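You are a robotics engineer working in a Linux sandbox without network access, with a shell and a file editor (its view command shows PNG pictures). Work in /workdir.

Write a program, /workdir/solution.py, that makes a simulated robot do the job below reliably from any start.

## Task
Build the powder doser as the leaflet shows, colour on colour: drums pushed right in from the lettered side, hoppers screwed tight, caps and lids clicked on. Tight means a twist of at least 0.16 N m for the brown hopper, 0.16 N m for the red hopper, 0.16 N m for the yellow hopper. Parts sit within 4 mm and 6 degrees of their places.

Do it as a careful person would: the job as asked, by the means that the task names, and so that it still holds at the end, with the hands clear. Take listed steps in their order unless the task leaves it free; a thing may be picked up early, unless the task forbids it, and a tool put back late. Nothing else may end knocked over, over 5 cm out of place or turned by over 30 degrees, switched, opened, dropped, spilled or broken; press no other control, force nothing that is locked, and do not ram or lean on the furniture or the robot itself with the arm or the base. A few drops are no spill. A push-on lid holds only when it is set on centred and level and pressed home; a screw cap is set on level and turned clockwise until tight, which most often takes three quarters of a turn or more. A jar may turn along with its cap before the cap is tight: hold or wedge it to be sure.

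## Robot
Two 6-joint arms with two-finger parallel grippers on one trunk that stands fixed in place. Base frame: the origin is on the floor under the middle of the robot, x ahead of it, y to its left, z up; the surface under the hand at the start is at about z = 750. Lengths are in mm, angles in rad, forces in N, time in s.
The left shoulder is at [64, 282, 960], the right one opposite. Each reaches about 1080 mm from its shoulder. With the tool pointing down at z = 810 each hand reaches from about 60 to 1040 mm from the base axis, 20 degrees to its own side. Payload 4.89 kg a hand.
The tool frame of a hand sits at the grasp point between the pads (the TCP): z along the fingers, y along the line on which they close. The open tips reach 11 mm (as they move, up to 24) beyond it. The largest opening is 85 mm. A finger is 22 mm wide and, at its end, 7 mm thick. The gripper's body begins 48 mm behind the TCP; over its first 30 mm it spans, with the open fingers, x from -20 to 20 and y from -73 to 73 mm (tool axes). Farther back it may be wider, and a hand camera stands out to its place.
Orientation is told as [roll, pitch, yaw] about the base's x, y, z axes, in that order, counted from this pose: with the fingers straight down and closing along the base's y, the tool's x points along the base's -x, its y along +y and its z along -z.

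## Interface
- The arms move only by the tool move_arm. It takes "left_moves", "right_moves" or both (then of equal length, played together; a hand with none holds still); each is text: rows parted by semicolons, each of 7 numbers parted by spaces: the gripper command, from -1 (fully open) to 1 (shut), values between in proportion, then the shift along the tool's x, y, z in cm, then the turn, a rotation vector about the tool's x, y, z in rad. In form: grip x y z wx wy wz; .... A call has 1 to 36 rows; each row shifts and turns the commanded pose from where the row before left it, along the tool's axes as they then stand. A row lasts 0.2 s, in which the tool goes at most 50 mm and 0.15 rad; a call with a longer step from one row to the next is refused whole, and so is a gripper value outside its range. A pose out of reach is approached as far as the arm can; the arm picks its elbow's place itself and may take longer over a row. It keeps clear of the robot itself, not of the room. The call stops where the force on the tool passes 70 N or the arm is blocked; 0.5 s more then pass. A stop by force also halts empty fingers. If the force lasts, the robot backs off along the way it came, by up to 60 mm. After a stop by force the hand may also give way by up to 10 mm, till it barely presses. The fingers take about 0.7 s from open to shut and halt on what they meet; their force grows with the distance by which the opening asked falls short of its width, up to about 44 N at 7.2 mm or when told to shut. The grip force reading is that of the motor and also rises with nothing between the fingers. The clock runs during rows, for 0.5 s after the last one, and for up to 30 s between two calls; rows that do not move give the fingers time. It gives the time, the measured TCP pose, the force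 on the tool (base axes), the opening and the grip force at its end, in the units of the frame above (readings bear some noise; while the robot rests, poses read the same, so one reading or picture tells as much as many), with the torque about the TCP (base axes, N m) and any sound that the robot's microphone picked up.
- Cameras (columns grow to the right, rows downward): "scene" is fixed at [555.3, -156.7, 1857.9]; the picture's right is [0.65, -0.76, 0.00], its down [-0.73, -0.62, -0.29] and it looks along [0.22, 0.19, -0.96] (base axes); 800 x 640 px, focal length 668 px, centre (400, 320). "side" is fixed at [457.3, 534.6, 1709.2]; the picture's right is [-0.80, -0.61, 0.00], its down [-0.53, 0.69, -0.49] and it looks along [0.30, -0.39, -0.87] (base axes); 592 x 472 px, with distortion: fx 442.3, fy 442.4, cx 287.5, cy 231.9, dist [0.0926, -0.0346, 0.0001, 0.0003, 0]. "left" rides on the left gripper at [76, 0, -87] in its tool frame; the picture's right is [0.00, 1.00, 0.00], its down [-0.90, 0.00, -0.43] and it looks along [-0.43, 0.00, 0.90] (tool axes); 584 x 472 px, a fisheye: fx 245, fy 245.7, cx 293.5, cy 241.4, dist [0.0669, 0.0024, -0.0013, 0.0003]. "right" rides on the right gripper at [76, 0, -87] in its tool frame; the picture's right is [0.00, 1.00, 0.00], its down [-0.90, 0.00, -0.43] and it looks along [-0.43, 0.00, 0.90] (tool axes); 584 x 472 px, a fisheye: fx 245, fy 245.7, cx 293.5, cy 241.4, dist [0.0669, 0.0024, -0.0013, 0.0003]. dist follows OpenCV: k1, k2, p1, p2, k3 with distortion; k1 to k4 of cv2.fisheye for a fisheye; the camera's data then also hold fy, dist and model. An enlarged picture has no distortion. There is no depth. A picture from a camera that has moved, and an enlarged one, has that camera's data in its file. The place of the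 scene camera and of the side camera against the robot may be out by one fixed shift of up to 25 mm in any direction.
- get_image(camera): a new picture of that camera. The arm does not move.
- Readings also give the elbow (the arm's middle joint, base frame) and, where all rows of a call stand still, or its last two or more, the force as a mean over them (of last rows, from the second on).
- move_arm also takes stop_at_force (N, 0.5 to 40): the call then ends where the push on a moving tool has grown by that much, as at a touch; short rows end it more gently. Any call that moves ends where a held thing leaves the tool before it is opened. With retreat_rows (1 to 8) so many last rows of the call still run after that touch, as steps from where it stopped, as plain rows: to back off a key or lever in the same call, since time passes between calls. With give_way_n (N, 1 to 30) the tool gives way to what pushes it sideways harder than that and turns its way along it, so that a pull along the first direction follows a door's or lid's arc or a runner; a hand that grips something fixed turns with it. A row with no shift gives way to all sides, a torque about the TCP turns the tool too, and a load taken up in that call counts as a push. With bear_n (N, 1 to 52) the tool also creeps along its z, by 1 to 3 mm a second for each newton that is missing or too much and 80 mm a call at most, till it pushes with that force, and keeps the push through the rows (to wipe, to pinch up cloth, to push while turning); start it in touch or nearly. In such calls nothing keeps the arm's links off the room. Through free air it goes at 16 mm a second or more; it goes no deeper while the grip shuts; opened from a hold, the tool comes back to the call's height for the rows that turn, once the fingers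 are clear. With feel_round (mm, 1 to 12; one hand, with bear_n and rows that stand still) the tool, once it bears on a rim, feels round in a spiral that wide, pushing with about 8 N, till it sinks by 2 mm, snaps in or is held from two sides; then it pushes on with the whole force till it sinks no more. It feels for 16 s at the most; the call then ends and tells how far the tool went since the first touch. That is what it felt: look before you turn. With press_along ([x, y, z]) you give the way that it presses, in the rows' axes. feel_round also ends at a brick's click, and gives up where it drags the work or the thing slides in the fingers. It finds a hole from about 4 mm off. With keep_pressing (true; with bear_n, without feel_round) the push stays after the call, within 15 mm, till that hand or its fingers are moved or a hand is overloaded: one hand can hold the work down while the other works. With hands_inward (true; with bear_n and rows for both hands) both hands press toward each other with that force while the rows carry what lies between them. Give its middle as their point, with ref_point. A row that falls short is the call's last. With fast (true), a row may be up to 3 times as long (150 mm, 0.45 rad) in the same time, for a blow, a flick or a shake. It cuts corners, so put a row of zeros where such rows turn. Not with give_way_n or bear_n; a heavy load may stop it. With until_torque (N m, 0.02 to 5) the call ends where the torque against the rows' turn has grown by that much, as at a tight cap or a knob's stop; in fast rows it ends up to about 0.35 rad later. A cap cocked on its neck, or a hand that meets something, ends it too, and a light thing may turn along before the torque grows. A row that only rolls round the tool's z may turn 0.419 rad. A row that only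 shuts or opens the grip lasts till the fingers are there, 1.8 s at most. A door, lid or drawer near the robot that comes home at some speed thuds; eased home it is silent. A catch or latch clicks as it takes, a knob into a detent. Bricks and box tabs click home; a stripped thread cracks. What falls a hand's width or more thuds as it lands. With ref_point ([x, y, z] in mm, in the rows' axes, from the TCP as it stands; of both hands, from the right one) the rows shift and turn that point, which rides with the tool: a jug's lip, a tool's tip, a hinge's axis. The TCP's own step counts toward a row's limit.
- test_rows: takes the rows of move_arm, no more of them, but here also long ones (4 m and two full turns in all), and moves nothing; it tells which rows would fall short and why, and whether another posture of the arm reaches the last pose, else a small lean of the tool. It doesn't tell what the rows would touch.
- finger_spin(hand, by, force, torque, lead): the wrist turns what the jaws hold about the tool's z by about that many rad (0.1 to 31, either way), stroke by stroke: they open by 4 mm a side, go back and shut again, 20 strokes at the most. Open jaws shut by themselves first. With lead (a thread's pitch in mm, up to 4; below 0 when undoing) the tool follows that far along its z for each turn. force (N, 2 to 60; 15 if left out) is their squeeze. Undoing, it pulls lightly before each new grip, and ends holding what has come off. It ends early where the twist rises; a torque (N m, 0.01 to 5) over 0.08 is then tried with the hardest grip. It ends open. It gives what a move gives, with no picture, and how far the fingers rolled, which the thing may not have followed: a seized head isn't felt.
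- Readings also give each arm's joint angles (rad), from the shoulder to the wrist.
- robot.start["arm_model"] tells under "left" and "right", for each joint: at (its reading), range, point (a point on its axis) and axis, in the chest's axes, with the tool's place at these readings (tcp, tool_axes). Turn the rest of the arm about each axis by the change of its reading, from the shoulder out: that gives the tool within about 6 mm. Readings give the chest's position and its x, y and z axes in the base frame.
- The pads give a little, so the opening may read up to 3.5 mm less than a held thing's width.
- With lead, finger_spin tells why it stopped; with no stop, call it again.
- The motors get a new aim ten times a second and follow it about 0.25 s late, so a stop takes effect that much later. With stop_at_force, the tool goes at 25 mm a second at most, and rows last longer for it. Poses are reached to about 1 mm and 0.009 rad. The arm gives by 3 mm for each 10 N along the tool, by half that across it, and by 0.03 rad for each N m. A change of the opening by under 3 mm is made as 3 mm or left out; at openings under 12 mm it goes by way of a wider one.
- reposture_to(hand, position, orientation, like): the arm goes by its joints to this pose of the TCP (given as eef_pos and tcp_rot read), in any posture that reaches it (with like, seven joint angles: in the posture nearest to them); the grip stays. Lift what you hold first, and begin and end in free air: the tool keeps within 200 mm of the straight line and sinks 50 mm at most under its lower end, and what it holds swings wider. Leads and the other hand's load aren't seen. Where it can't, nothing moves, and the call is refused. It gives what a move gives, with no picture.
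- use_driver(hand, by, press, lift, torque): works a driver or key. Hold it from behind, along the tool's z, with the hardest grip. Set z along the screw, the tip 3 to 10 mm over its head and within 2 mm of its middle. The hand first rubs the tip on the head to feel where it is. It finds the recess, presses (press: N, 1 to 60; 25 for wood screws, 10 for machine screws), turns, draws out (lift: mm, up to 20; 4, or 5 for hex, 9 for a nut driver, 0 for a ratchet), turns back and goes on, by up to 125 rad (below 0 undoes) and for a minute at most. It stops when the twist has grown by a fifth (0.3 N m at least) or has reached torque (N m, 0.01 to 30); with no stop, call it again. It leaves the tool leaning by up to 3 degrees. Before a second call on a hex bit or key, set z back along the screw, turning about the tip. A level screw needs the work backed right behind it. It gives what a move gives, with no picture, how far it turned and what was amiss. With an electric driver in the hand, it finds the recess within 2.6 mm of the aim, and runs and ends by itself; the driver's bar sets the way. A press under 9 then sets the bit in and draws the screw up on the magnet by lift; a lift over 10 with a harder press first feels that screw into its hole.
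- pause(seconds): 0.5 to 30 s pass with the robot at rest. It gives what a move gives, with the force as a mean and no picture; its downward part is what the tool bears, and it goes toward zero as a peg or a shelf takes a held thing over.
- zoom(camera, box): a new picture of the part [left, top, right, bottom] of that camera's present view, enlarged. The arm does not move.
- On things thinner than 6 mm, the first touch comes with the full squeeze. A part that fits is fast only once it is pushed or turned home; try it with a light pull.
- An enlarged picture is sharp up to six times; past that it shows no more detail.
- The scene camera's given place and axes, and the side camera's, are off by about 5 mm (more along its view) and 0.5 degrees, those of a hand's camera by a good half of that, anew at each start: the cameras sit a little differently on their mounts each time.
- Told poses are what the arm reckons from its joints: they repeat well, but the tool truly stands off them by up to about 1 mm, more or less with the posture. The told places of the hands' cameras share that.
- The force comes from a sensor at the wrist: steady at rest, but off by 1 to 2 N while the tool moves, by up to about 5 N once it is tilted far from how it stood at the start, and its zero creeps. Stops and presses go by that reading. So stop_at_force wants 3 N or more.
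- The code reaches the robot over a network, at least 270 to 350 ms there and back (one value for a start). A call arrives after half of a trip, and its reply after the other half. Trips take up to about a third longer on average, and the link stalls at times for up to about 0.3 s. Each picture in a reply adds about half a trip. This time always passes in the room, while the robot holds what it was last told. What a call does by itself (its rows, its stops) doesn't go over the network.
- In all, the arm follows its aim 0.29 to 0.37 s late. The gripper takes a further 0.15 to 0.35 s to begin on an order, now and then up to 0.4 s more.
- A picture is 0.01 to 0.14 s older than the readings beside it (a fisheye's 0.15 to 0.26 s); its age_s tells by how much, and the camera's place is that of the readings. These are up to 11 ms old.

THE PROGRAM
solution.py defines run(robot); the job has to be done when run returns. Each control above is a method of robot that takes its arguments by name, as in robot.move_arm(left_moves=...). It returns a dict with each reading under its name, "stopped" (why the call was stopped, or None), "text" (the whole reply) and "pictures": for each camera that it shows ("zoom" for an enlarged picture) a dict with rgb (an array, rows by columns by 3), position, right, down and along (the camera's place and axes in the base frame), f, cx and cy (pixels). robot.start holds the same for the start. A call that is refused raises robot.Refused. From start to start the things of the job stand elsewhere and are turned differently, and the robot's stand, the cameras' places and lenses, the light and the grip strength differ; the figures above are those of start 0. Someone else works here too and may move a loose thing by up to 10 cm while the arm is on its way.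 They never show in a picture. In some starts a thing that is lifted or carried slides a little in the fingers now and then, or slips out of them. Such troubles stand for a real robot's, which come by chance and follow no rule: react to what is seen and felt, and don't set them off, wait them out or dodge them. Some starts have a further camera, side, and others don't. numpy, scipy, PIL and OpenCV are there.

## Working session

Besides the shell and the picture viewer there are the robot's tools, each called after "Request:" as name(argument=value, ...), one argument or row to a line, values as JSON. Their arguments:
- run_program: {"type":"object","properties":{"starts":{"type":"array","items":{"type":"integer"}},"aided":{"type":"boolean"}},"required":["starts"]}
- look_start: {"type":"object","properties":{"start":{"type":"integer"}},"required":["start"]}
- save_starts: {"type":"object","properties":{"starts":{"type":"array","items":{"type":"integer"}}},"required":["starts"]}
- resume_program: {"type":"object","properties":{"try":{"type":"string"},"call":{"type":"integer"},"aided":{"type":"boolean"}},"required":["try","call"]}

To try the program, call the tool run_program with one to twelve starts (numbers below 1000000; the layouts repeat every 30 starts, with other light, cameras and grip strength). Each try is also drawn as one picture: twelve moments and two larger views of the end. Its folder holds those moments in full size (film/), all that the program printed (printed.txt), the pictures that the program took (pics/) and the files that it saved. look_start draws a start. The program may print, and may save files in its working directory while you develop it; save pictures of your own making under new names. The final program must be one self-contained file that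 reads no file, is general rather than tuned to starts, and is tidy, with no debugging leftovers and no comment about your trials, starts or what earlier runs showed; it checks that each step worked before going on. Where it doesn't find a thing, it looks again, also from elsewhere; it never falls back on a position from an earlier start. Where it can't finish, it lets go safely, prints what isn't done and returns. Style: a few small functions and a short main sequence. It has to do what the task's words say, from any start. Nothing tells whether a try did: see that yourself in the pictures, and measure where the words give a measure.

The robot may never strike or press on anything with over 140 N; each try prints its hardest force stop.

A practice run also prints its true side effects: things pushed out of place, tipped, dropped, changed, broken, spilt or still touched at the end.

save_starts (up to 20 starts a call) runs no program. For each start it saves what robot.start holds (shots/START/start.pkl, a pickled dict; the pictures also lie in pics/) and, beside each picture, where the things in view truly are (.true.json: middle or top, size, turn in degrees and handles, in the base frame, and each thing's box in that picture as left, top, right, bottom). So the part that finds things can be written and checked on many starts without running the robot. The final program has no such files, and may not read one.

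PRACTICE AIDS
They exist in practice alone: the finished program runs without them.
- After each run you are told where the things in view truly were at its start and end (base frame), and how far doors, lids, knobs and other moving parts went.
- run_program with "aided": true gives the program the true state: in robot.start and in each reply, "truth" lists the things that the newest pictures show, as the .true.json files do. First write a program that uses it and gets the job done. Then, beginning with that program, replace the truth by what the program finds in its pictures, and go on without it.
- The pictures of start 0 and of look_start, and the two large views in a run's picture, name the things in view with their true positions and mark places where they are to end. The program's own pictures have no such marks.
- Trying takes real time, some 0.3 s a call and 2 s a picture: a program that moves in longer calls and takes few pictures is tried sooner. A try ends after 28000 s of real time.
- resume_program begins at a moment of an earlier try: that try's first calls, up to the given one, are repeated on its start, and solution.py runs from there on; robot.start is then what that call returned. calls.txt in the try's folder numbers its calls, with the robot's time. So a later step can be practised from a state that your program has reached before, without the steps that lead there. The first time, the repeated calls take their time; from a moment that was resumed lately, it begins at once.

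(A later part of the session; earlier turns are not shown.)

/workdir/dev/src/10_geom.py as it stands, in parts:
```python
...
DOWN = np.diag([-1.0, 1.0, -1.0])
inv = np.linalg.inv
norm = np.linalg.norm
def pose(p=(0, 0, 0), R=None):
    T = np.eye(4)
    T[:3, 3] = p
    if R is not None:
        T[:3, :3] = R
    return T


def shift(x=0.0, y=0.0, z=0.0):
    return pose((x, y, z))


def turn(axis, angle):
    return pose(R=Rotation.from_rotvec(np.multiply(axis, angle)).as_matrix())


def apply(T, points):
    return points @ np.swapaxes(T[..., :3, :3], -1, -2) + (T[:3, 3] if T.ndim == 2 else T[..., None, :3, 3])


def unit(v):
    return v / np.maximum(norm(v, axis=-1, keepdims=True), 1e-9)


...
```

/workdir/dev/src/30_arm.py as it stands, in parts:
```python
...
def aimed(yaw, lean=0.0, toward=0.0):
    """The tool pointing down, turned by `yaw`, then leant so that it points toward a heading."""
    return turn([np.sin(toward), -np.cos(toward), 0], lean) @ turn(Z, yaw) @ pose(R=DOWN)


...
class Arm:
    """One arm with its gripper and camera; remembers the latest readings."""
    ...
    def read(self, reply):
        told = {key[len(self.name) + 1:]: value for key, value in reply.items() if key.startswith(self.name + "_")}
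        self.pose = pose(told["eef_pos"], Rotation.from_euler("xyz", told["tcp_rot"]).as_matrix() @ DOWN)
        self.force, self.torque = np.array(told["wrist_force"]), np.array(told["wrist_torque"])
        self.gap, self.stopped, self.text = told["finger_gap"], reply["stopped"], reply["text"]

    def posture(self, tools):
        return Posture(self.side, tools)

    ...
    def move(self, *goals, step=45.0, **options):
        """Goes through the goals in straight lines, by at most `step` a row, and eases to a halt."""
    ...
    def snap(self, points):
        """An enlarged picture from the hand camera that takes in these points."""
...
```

```bash
cd /workdir; cat > dev/src/40_vision.py <<'EOF'
# ---------------------------------------------------------------- seeing


def camera_pose(picture):
    axes = np.c_[picture["right"], picture["down"], picture["along"]]
    return pose(picture["position"], Rotation.from_matrix(axes).as_matrix())


class Camera:
    """A hand camera: its place on the gripper as told, and the correction found for that."""

    def __init__(self, told):
        self.told, self.fix = told, np.eye(4)

    @property
    def mount(self):
        return self.told @ self.fix


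class View:
    def __init__(self, picture, camera, gap):
        self.camera, self.told = camera, camera_pose(picture)
EOF
cat > /tmp/e9.py <<'EOF'
import time
def looking(arm,point,R,distance):
    return pose(point-R[:3,:3]@(arm.camera.mount[:3,3]+distance*Z),R[:3,:3])
def cone(arm,half):
    return apply(arm.pose,arm.camera.mount[:3,3]+100*np.array([(half,0,1),(-half,0,1),(0,half,1),(0,-half,1)]))
def park(arm): return pose((430,520*arm.side,1030),DOWN)
def run(robot):
    t0=time.time();print('wall',t0)
    arms=[Arm(robot,n) for n in ('left','right')]
    truth=robot.start['truth']
    pl=[t for t in truth if 'plinth' in t['name']][0];P=np.array(pl['centre'],float)
    for a in arms: a.move(park(a))
    n=0
    for a in arms:
        ys=[(50+a.side*(70+140*k)) for k in range(4)][::-1]
        for x,lean in ((560,0),(720,0),(790,.45)):
            for y in ys:
                g=shift(x,y,1030)@aimed(0,lean,0)
                a.move(g);e=inv(g)@a.pose
                if norm(e[:3,3])>1.5 or a.stopped: print('off',a.name,x,y,e[:3,3].round(1),a.stopped,a.posture(g).strain)
                a.snap(cone(a,.55));n+=1
            ys=ys[::-1]
        print('survey done',n,time.time()-t0)
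        for yaw,lean,toward,dy in ((0,0,0,85),(1.4,0,0,40),(-1.4,0,0,40),(0,.5,0,85),(0.7*a.side,.4,-a.side*1.2,0),(0,.15,0,-85)):
            p=P+[0,dy*a.side,8]
            g=looking(a,p,aimed(yaw,lean,toward),230)
            if not np.isfinite(a.posture(g).strain): print('unreachable',a.name,yaw,lean);continue
            a.move(g);e=inv(g)@a.pose
            if norm(e[:3,3])>1.5 or a.stopped: print('off',a.name,yaw,lean,e[:3,3].round(1),a.stopped,a.posture(g).strain)
            a.snap(cone(a,.45));n+=1
        a.move(shift(z=60)@a.pose,park(a))
    print('done',n,time.time()-t0,time.time())
EOF
cat dev/src/10_geom.py dev/src/20_solids.py dev/src/30_arm.py dev/src/40_vision.py /tmp/e9.py > solution.py; python3 -c "
import json
t=json.load(open('shots/14/pics/000_scene.true.json'))['things'];print(t[0])
import solution"
```

```text
{'name': 'doser plinth', 'centre': [695.0, 50.0, 758.0], 'size': [330.0, 110.0, 16.0], 'yaw': -90.0, 'tilt': 0, 'foot_top_z': [750.0, 766.0], 'box': [333, 312, 516, 438]}
```

Request:
run_program(
  starts=[0,2,9],
  aided=true,
)

```text
start 0: the program ran to its end; ended at 102 s after 64 calls; force stops 0; side effects: none; picture: runs/022_start0/film.png
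truly, at the start (base frame, mm): doser plinth middle [864.0, 52.0, 758.0], turned -90.0 degrees; doser bridge middle [989.0, 56.0, 758.0], turned -91.0 degrees; beech upright middle [955.0, 265.0, 813.0], turned -90.0 degrees; beech upright middle [955.0, -165.0, 813.0], turned -90.0 degrees; portion cup middle [730.0, 295.0, 778.0], turned 104.0 degrees; brown valve housing middle [736.0, 109.0, 779.0], turned 140.0 degrees; dosing drum middle [723.0, 388.0, 770.0], turned -118.0 degrees; portion cup middle [1005.0, 339.0, 774.0], turned 64.0 degrees; red valve housing middle [692.0, -148.0, 779.0], turned -174.0 degrees; dosing drum middle [693.0, -233.0, 762.0], turned -166.0 degrees; portion cup middle [694.0, -18.0, 768.0], turned -156.0 degrees; yellow valve housing middle [684.0, -405.0, 779.0], turned -105.0 degrees; dosing drum middle [755.0, -295.0, 776.0], turned -90.0 degrees; black locking cap middle [1018.0, 406.0, 758.0], turned 152.0 degrees; black locking cap middle [904.0, -237.0, 768.0], turned -69.0 degrees; brown hopper middle [1086.0, 485.0, 778.0], turned -175.0 degrees
truly, at the end (base frame, mm): doser plinth middle [864.0, 52.0, 758.0], turned -90.0 degrees; doser bridge middle [989.0, 56.0, 758.0], turned -91.0 degrees; beech upright middle [955.0, 265.0, 813.0], turned -90.0 degrees; beech upright middle [955.0, -165.0, 813.0], turned -90.0 degrees; portion cup middle [730.0, 295.0, 778.0], turned 104.0 degrees; brown valve housing middle [736.0, 109.0, 779.0], turned 140.0 degrees; dosing drum middle [723.0, 388.0, 770.0], turned -118.0 degrees; portion cup middle [1005.0, 339.0, 774.0], turned 64.0 degrees; red valve housing middle [692.0, -148.0, 779.0], turned -174.0 degrees; dosing drum middle [693.0, -233.0, 762.0], turned -166.0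 degrees; portion cup middle [694.0, -18.0, 768.0], turned -156.0 degrees; yellow valve housing middle [684.0, -405.0, 779.0], turned -105.0 degrees; dosing drum middle [755.0, -295.0, 776.0], turned -90.0 degrees; black locking cap middle [1018.0, 406.0, 758.0], turned 152.0 degrees; black locking cap middle [904.0, -237.0, 768.0], turned -69.0 degrees; brown hopper middle [1086.0, 485.0, 778.0], turned -175.0 degrees
wall 1798661894.9958353
survey done 12 42.65871977806091
unreachable left 0 0
unreachable left -1.4 0
unreachable left 0 0.15
survey done 27 95.84677147865295
unreachable right 0 0
unreachable right 1.4 0
unreachable right 0 0.15
done 30 113.72208857536316 1798662008.7179248

start 2: the program ran to its end; ended at 114 s after 68 calls; force stops 0; side effects: none; picture: runs/022_start2/film.png
truly, at the start (base frame, mm): doser plinth middle [833.0, -54.0, 758.0], turned -88.0 degrees; doser bridge middle [968.0, -53.0, 758.0], turned -93.0 degrees; beech upright middle [946.0, 168.0, 813.0], turned -93.0 degrees; beech upright middle [955.0, -265.0, 813.0], turned -90.0 degrees; portion cup middle [692.0, 152.0, 773.0], turned 56.0 degrees; brown valve housing middle [880.0, 162.0, 789.0], turned 98.0 degrees; dosing drum middle [751.0, 273.0, 776.0], turned -93.0 degrees; portion cup middle [966.0, 234.0, 778.0], turned 101.0 degrees; red valve housing middle [666.0, -456.0, 779.0], turned 15.0 degrees; dosing drum middle [653.0, -316.0, 762.0], turned -177.0 degrees; portion cup middle [679.0, -183.0, 768.0], turned -65.0 degrees; yellow valve housing middle [1024.0, -344.0, 779.0], turned 168.0 degrees; dosing drum middle [679.0, -365.0, 762.0], turned -42.0 degrees; black locking cap middle [899.0, 341.0, 768.0], turned -118.0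 degrees; black locking cap middle [905.0, -362.0, 768.0], turned -163.0 degrees; brown hopper middle [1086.0, 393.0, 778.0], turned 14.0 degrees
truly, at the end (base frame, mm): doser plinth middle [833.0, -54.0, 758.0], turned -88.0 degrees; doser bridge middle [968.0, -53.0, 758.0], turned -93.0 degrees; beech upright middle [946.0, 168.0, 813.0], turned -93.0 degrees; beech upright middle [955.0, -265.0, 813.0], turned -90.0 degrees; portion cup middle [692.0, 152.0, 773.0], turned 56.0 degrees; brown valve housing middle [880.0, 162.0, 789.0], turned 98.0 degrees; dosing drum middle [751.0, 273.0, 776.0], turned -93.0 degrees; portion cup middle [966.0, 234.0, 778.0], turned 101.0 degrees; red valve housing middle [666.0, -456.0, 779.0], turned 15.0 degrees; dosing drum middle [653.0, -316.0, 762.0], turned -177.0 degrees; portion cup middle [679.0, -183.0, 768.0], turned -65.0 degrees; yellow valve housing middle [1024.0, -344.0, 779.0], turned 168.0 degrees; dosing drum middle [679.0, -365.0, 762.0], turned -42.0 degrees; black locking cap middle [899.0, 341.0, 768.0], turned -118.0 degrees; black locking cap middle [905.0, -362.0, 768.0], turned -163.0 degrees; brown hopper middle [1086.0, 393.0, 778.0], turned 14.0 degrees
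wall 1798661890.3758702
survey done 12 42.13576412200928
unreachable left 0 0
unreachable left -1.4 0
unreachable left 0 0.15
survey done 27 96.89883041381836
unreachable right 0 0.15
done 32 123.75097346305847 1798662014.126845

start 9: the program ran to its end; ended at 123 s after 76 calls; force stops 0; side effects: none; picture: runs/022_start9/film.png
truly, at the start (base frame, mm): doser plinth middle [745.0, 50.0, 758.0], turned -90.0 degrees; doser bridge middle [875.0, 50.0, 758.0], turned -90.0 degrees; beech upright middle [855.0, 265.0, 813.0], turned -90.0 degrees; beech upright middle [855.0, -165.0, 813.0], turned -90.0 degrees; portion cup middle [586.0, 250.0, 768.0], turned -25.0 degrees; brown valve housing middle [743.0, 475.0, 789.0], turned 144.0 degrees; dosing drum middle [666.0, 285.0, 772.0], turned 133.0 degrees; portion cup middle [953.0, 477.0, 768.0], turned 57.0 degrees; red valve housing middle [647.0, -1.0, 779.0], turned 52.0 degrees; dosing drum middle [608.0, -187.0, 768.0], turned 83.0 degrees; portion cup middle [764.0, -207.0, 778.0], turned 178.0 degrees; yellow valve housing middle [927.0, -358.0, 779.0], turned -4.0 degrees; dosing drum middle [655.0, -295.0, 776.0], turned -90.0 degrees; black locking cap middle [919.0, 407.0, 758.0], turned -26.0 degrees; black locking cap middle [908.0, -261.0, 761.0], turned 82.0 degrees; brown hopper middle [820.0, 441.0, 788.0], turned -93.0 degrees
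truly, at the end (base frame, mm): doser plinth middle [745.0, 50.0, 758.0], turned -90.0 degrees; doser bridge middle [875.0, 50.0, 758.0], turned -90.0 degrees; beech upright middle [855.0, 265.0, 813.0], turned -90.0 degrees; beech upright middle [855.0, -165.0, 813.0], turned -90.0 degrees; portion cup middle [586.0, 250.0, 768.0], turned -25.0 degrees; brown valve housing middle [743.0, 475.0, 789.0], turned 144.0 degrees; dosing drum middle [666.0, 285.0, 772.0], turned 133.0 degrees; portion cup middle [953.0, 477.0, 768.0], turned 57.0 degrees; red valve housing middle [647.0, -1.0, 779.0], turned 52.0 degrees; dosing drum middle [608.0, -187.0, 768.0], turned 83.0 degrees; portion cup middle [764.0, -207.0, 778.0], turned 178.0 degrees; yellow valve housing middle [927.0, -358.0, 779.0], turned -4.0 degrees; dosing drum middle [655.0, -295.0, 776.0], turned -90.0 degrees; black locking cap middle [919.0, 407.0, 758.0], turned -26.0 degrees; black locking cap middle [908.0, -261.0, 761.0], turned 82.0 degrees; brown hopper middle [820.0, 441.0, 788.0], turned -93.0 degrees
wall 1798661894.1527889
survey done 12 41.40314602851868
survey done 30 111.06514549255371
done 36 133.38319516181946 1798662027.5359855
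```

```bash
cd /workdir; cat dev/mont.py; ls runs/022_start0/pics | grep zoom.png | wc -l; ls runs/022_start0/pics | head -8; python3 dev/mont.py 6 300 $(ls runs/022_start0/pics/*zoom*.png)
```

```text
import sys
from PIL import Image, ImageDraw
import os
def mont(files,out,cols=3,w=584):
    ims=[Image.open(f).convert('RGB') for f in files]
    h=int(w*ims[0].height/ims[0].width)
    rows=(len(ims)+cols-1)//cols
    W=Image.new('RGB',(cols*w,rows*h))
    for i,im in enumerate(ims):
        im=im.resize((w,h),Image.LANCZOS);ImageDraw.Draw(im).text((3,3),os.path.basename(files[i]),fill=(0,255,0))
        W.paste(im,((i%cols)*w,(i//cols)*h))
    W.save(out)
if __name__=='__main__': mont(sys.argv[3:],'/tmp/m.png',int(sys.argv[1]),int(sys.argv[2]))
30
000_left.json
000_left.png
000_right.json
000_right.png
000_scene.json
000_scene.png
000_side.json
000_side.png
```

View /tmp/m.png

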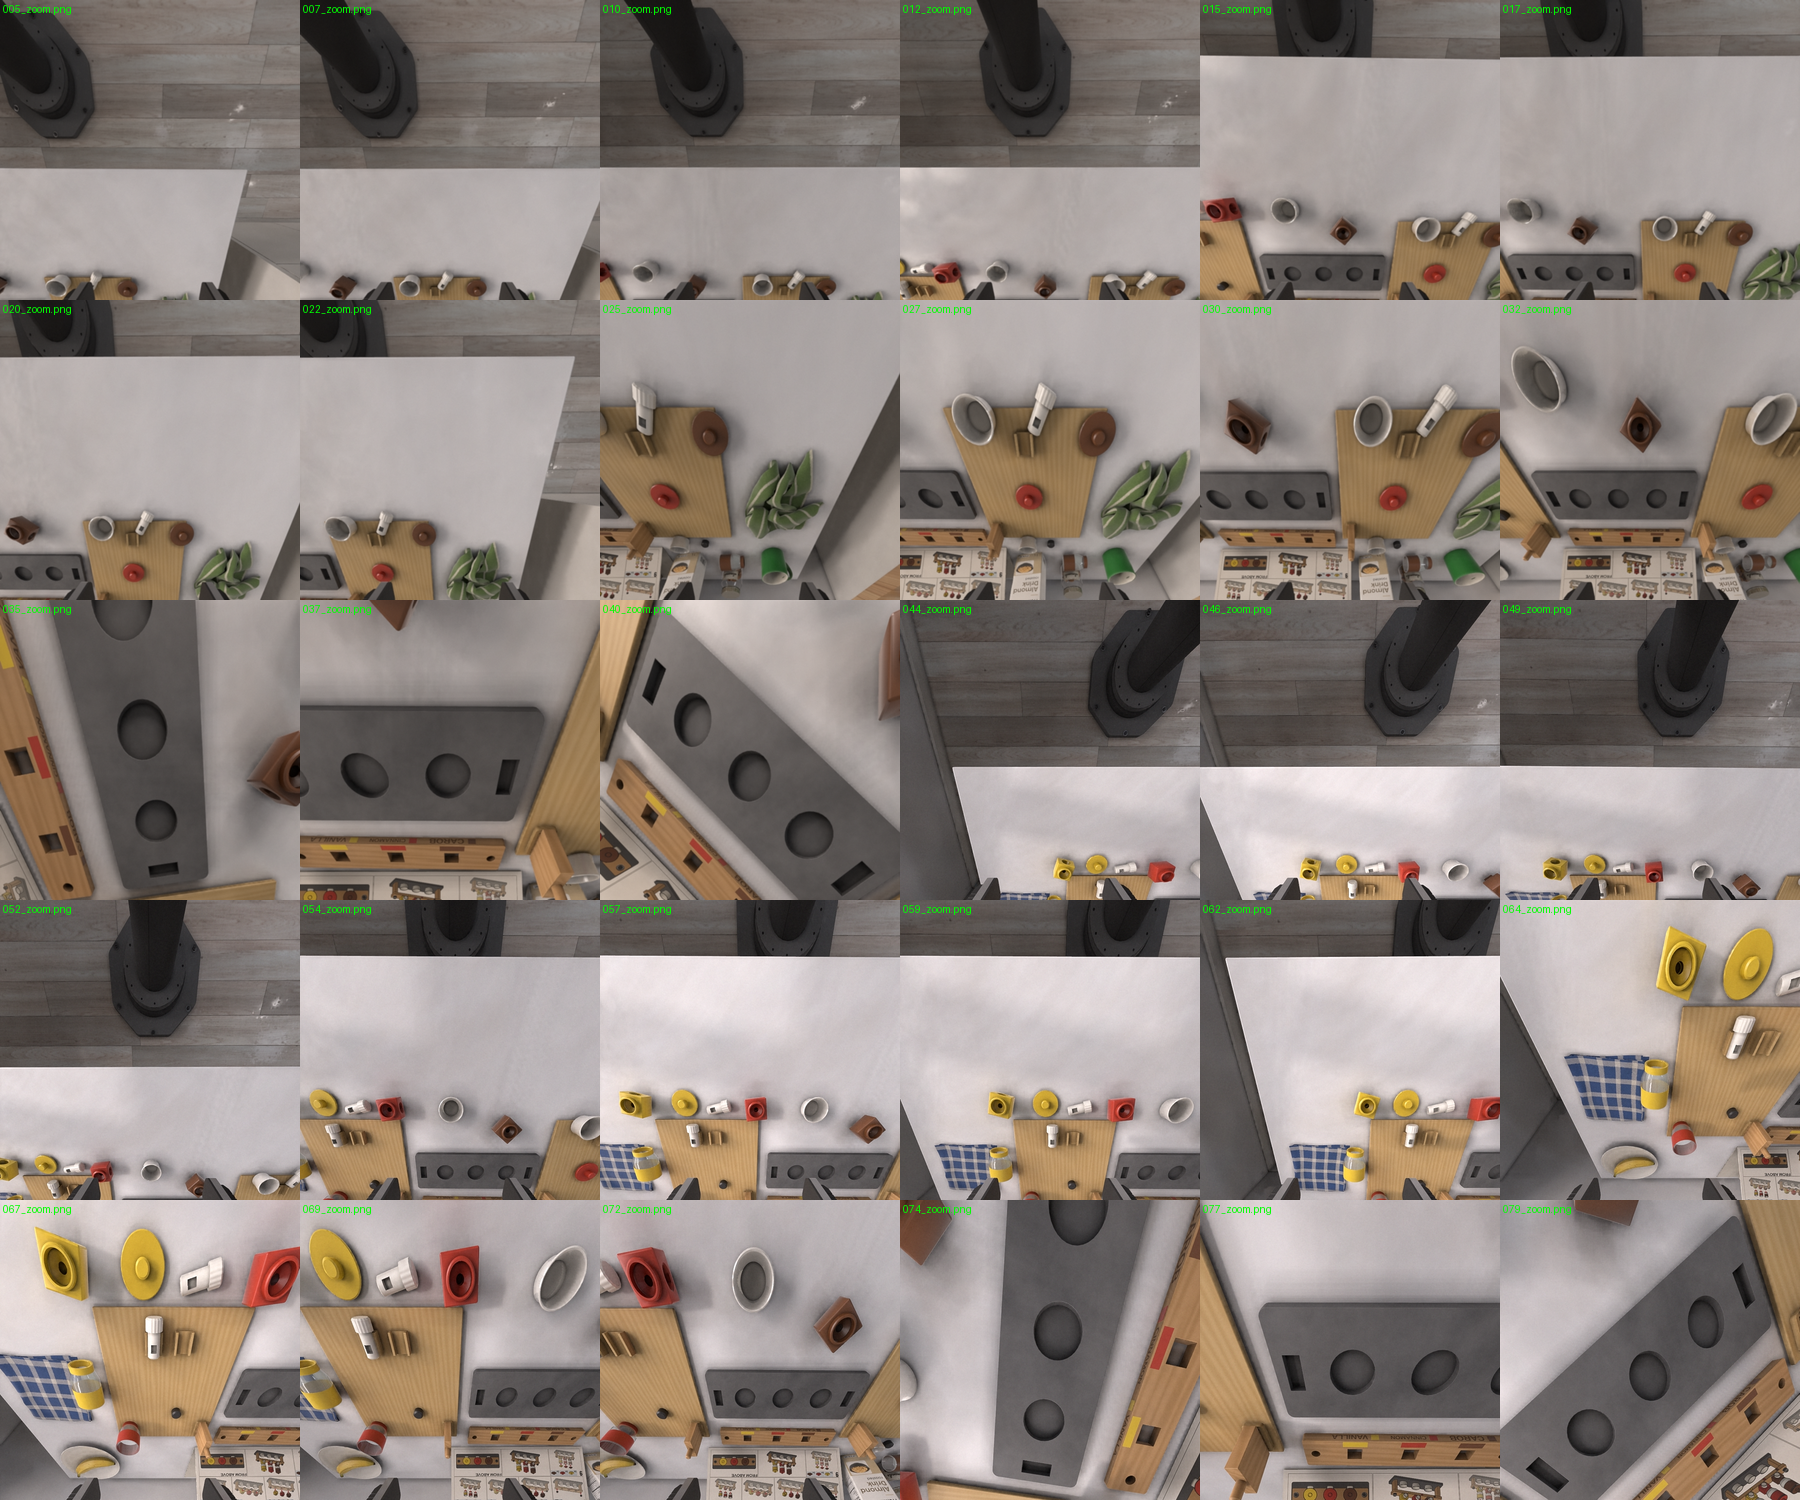

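```bash
cd /workdir; cat > /tmp/a.py <<'EOF'
exec(open('/workdir/dev/dv.py').read())
from scipy.optimize import least_squares
j=json.load(open('start0/pics/000_scene.json'))
C=pose(j['position'],np.c_[j['right'],j['down'],j['along']])
uv=np.array([(463,9),(694,170),(583,303),(400,165)])
def corners(p):
    x,y,yaw,lean,w,h=p
    T=shift(x,y,750)@turn(Z,yaw)@turn(Y,lean)
    return apply(T,np.array([(0,w/2,h),(0,-w/2,h),(0,-w/2,0),(0,w/2,0)]))
def res(p):
    q=apply(inv(C),corners(p));return (q[:,:2]/q[:,2:]*j['f']+[j['cx'],j['cy']]-uv).ravel()
r=least_squares(res,[1030,50,0,.3,400,300]);print(r.x,r.fun.round(1));print(corners(r.x).round())
EOF
python3 /tmp/a.py; python3 dev/mont.py 4 480 shots/{1,3,5,7,8,10,11,12,13,14,16,17}/pics/000_scene.png
```

```text
[1038.4187955    48.13667813    0.00100624    0.49389704  419.06583284  306.29214453] [-0.3  0.5  0.1 -0.6 -0.2  0.7  0.5 -0.6]
[[1183.  258. 1020.]
 [1184. -161. 1020.]
 [1039. -161.  750.]
 [1038.  258.  750.]]
```

View /tmp/m.png

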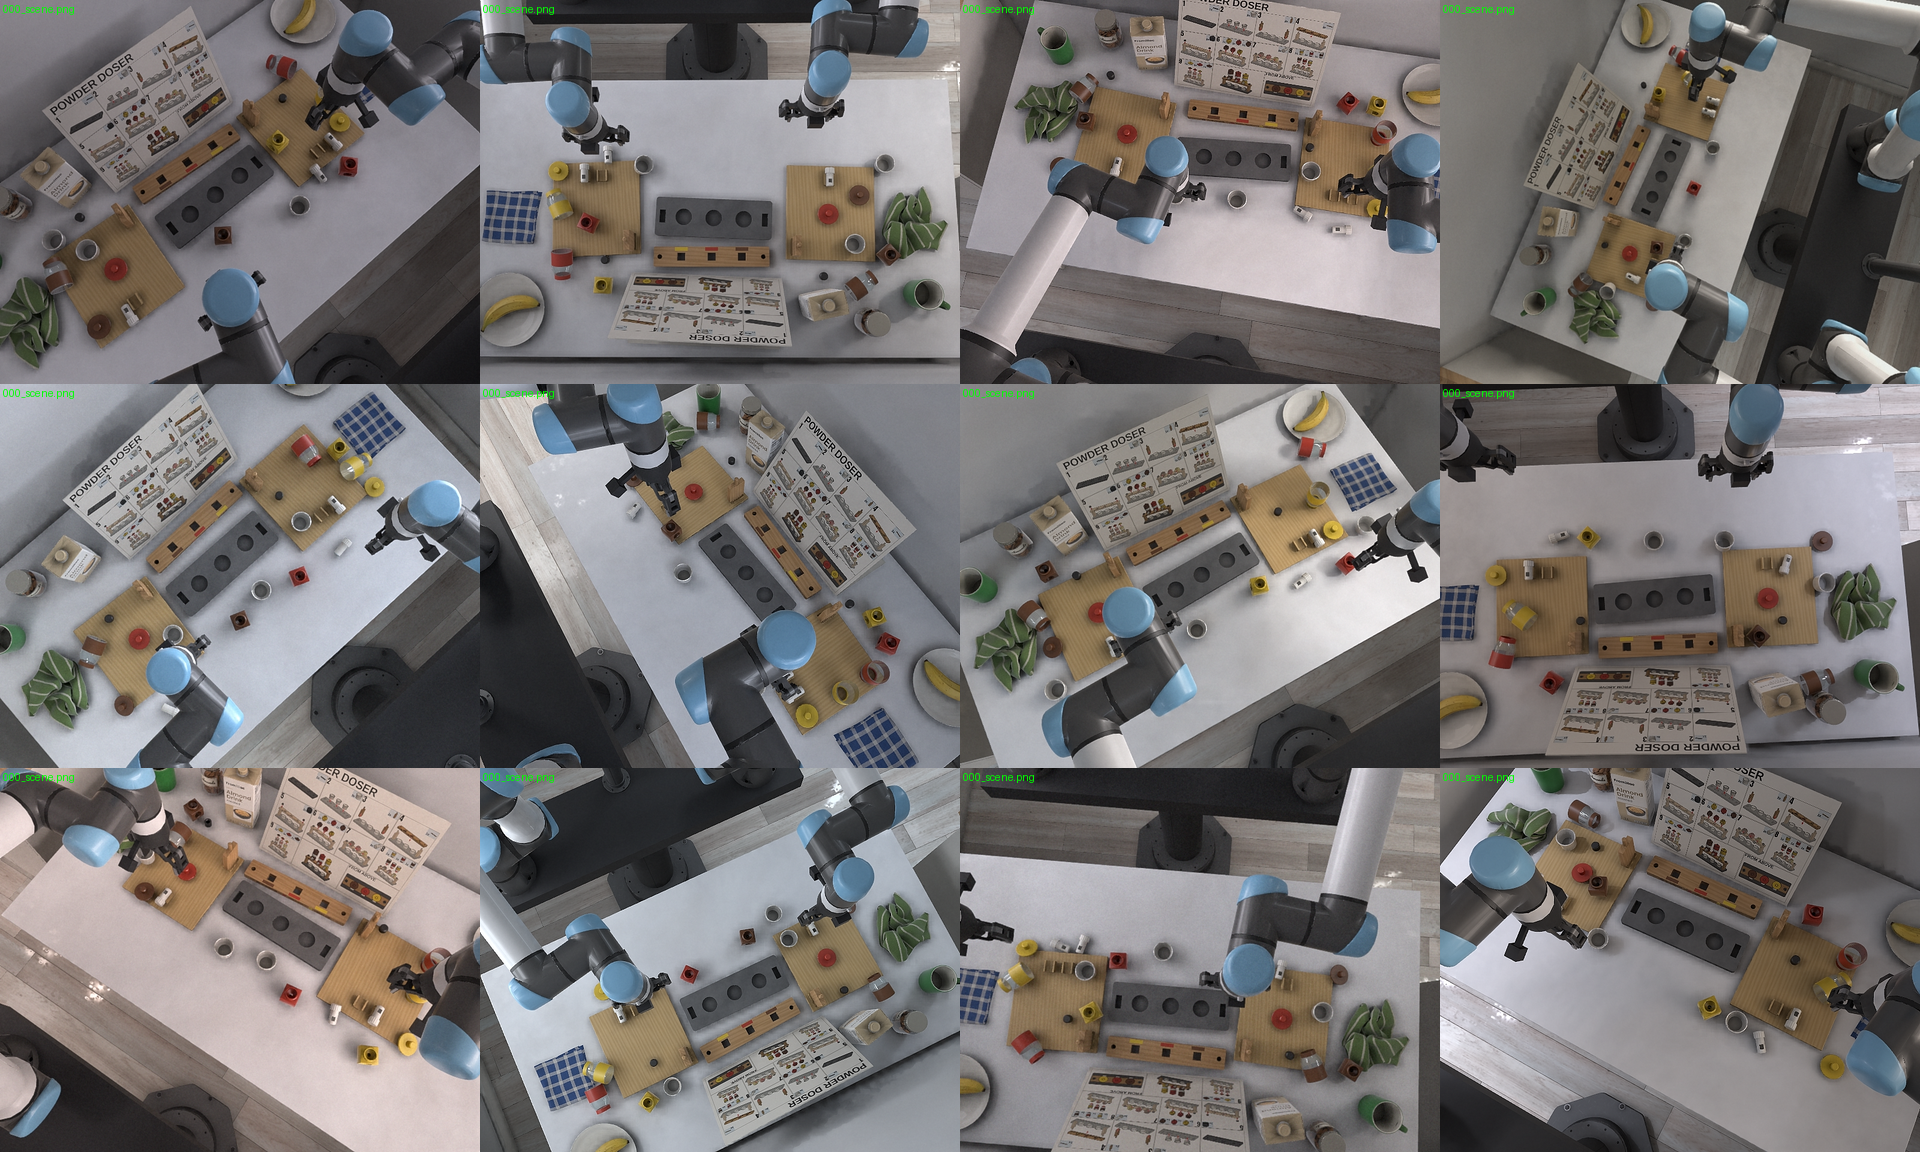

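```bash
cd /workdir
cat > /tmp/e9.py <<'EOF'
import time,os
def looking(arm,point,R,distance):
    return pose(point-R[:3,:3]@(arm.camera.mount[:3,3]+distance*unit(Z+arm.camera.mount[:3,2])),R[:3,:3])
def window(arm,half,up):
    return apply(arm.pose@arm.camera.mount,100*np.array([(half,half-up,1),(-half,-half-up,1)]))
def park(arm): return pose((430,520*arm.side,1050),DOWN)
def run(robot):
    t0=time.time();print('wall',round(t0%1000),os.cpu_count(),os.getcwd())
    arms=[Arm(robot,n) for n in ('left','right')]
    truth=robot.start['truth']
    pl=[t for t in truth if 'plinth' in t['name']][0];P=np.array(pl['centre'],float)
    for a in arms: a.move(park(a))
    n=0
    for a in arms:
        ys=[(a.side*(75+150*k)) for k in range(4)][::-1]
        for x,lean in ((560,0),(690,0),(800,.15),(900,.45)):
            for y in ys:
                g=shift(x,y,1050)@aimed(0,lean,0)
                a.move(g);e=inv(g)@a.pose
                if norm(e[:3,3])>1.5 or a.stopped: print('off',a.name,x,y,e[:3,3].round(1),a.stopped,a.posture(g).strain)
                a.snap(window(a,.58,.16));n+=1
            ys=ys[::-1]
        for yaw in (0,1.4,.7,-.7,-1.4):
            p=P+[0,60*a.side,8]
            for lean in np.arange(0.35*(abs(yaw)==.7),1,.1):
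                g=looking(a,p,aimed(yaw,lean,-.4*a.side),240)
                if a.posture(g).strain<.6: break
            else: print('unreachable',a.name,yaw);continue
            a.move(g);e=inv(g)@a.pose
            if norm(e[:3,3])>1.5 or a.stopped: print('off',a.name,yaw,lean,e[:3,3].round(1),a.stopped,a.posture(g).strain)
            a.snap(window(a,.42,.2));n+=1
        a.move(shift(z=100)@a.pose,park(a))
    print('done',n,round(time.time()-t0))
EOF
cat dev/src/10_geom.py dev/src/20_solids.py dev/src/30_arm.py dev/src/40_vision.py /tmp/e9.py > solution.py; (for i in $(seq 40); do sleep 10; ps aux --sort=-rss | head -3 | cut -c1-150; done > /tmp/ps.log 2>&1 &)
```

```text
(no output)
```

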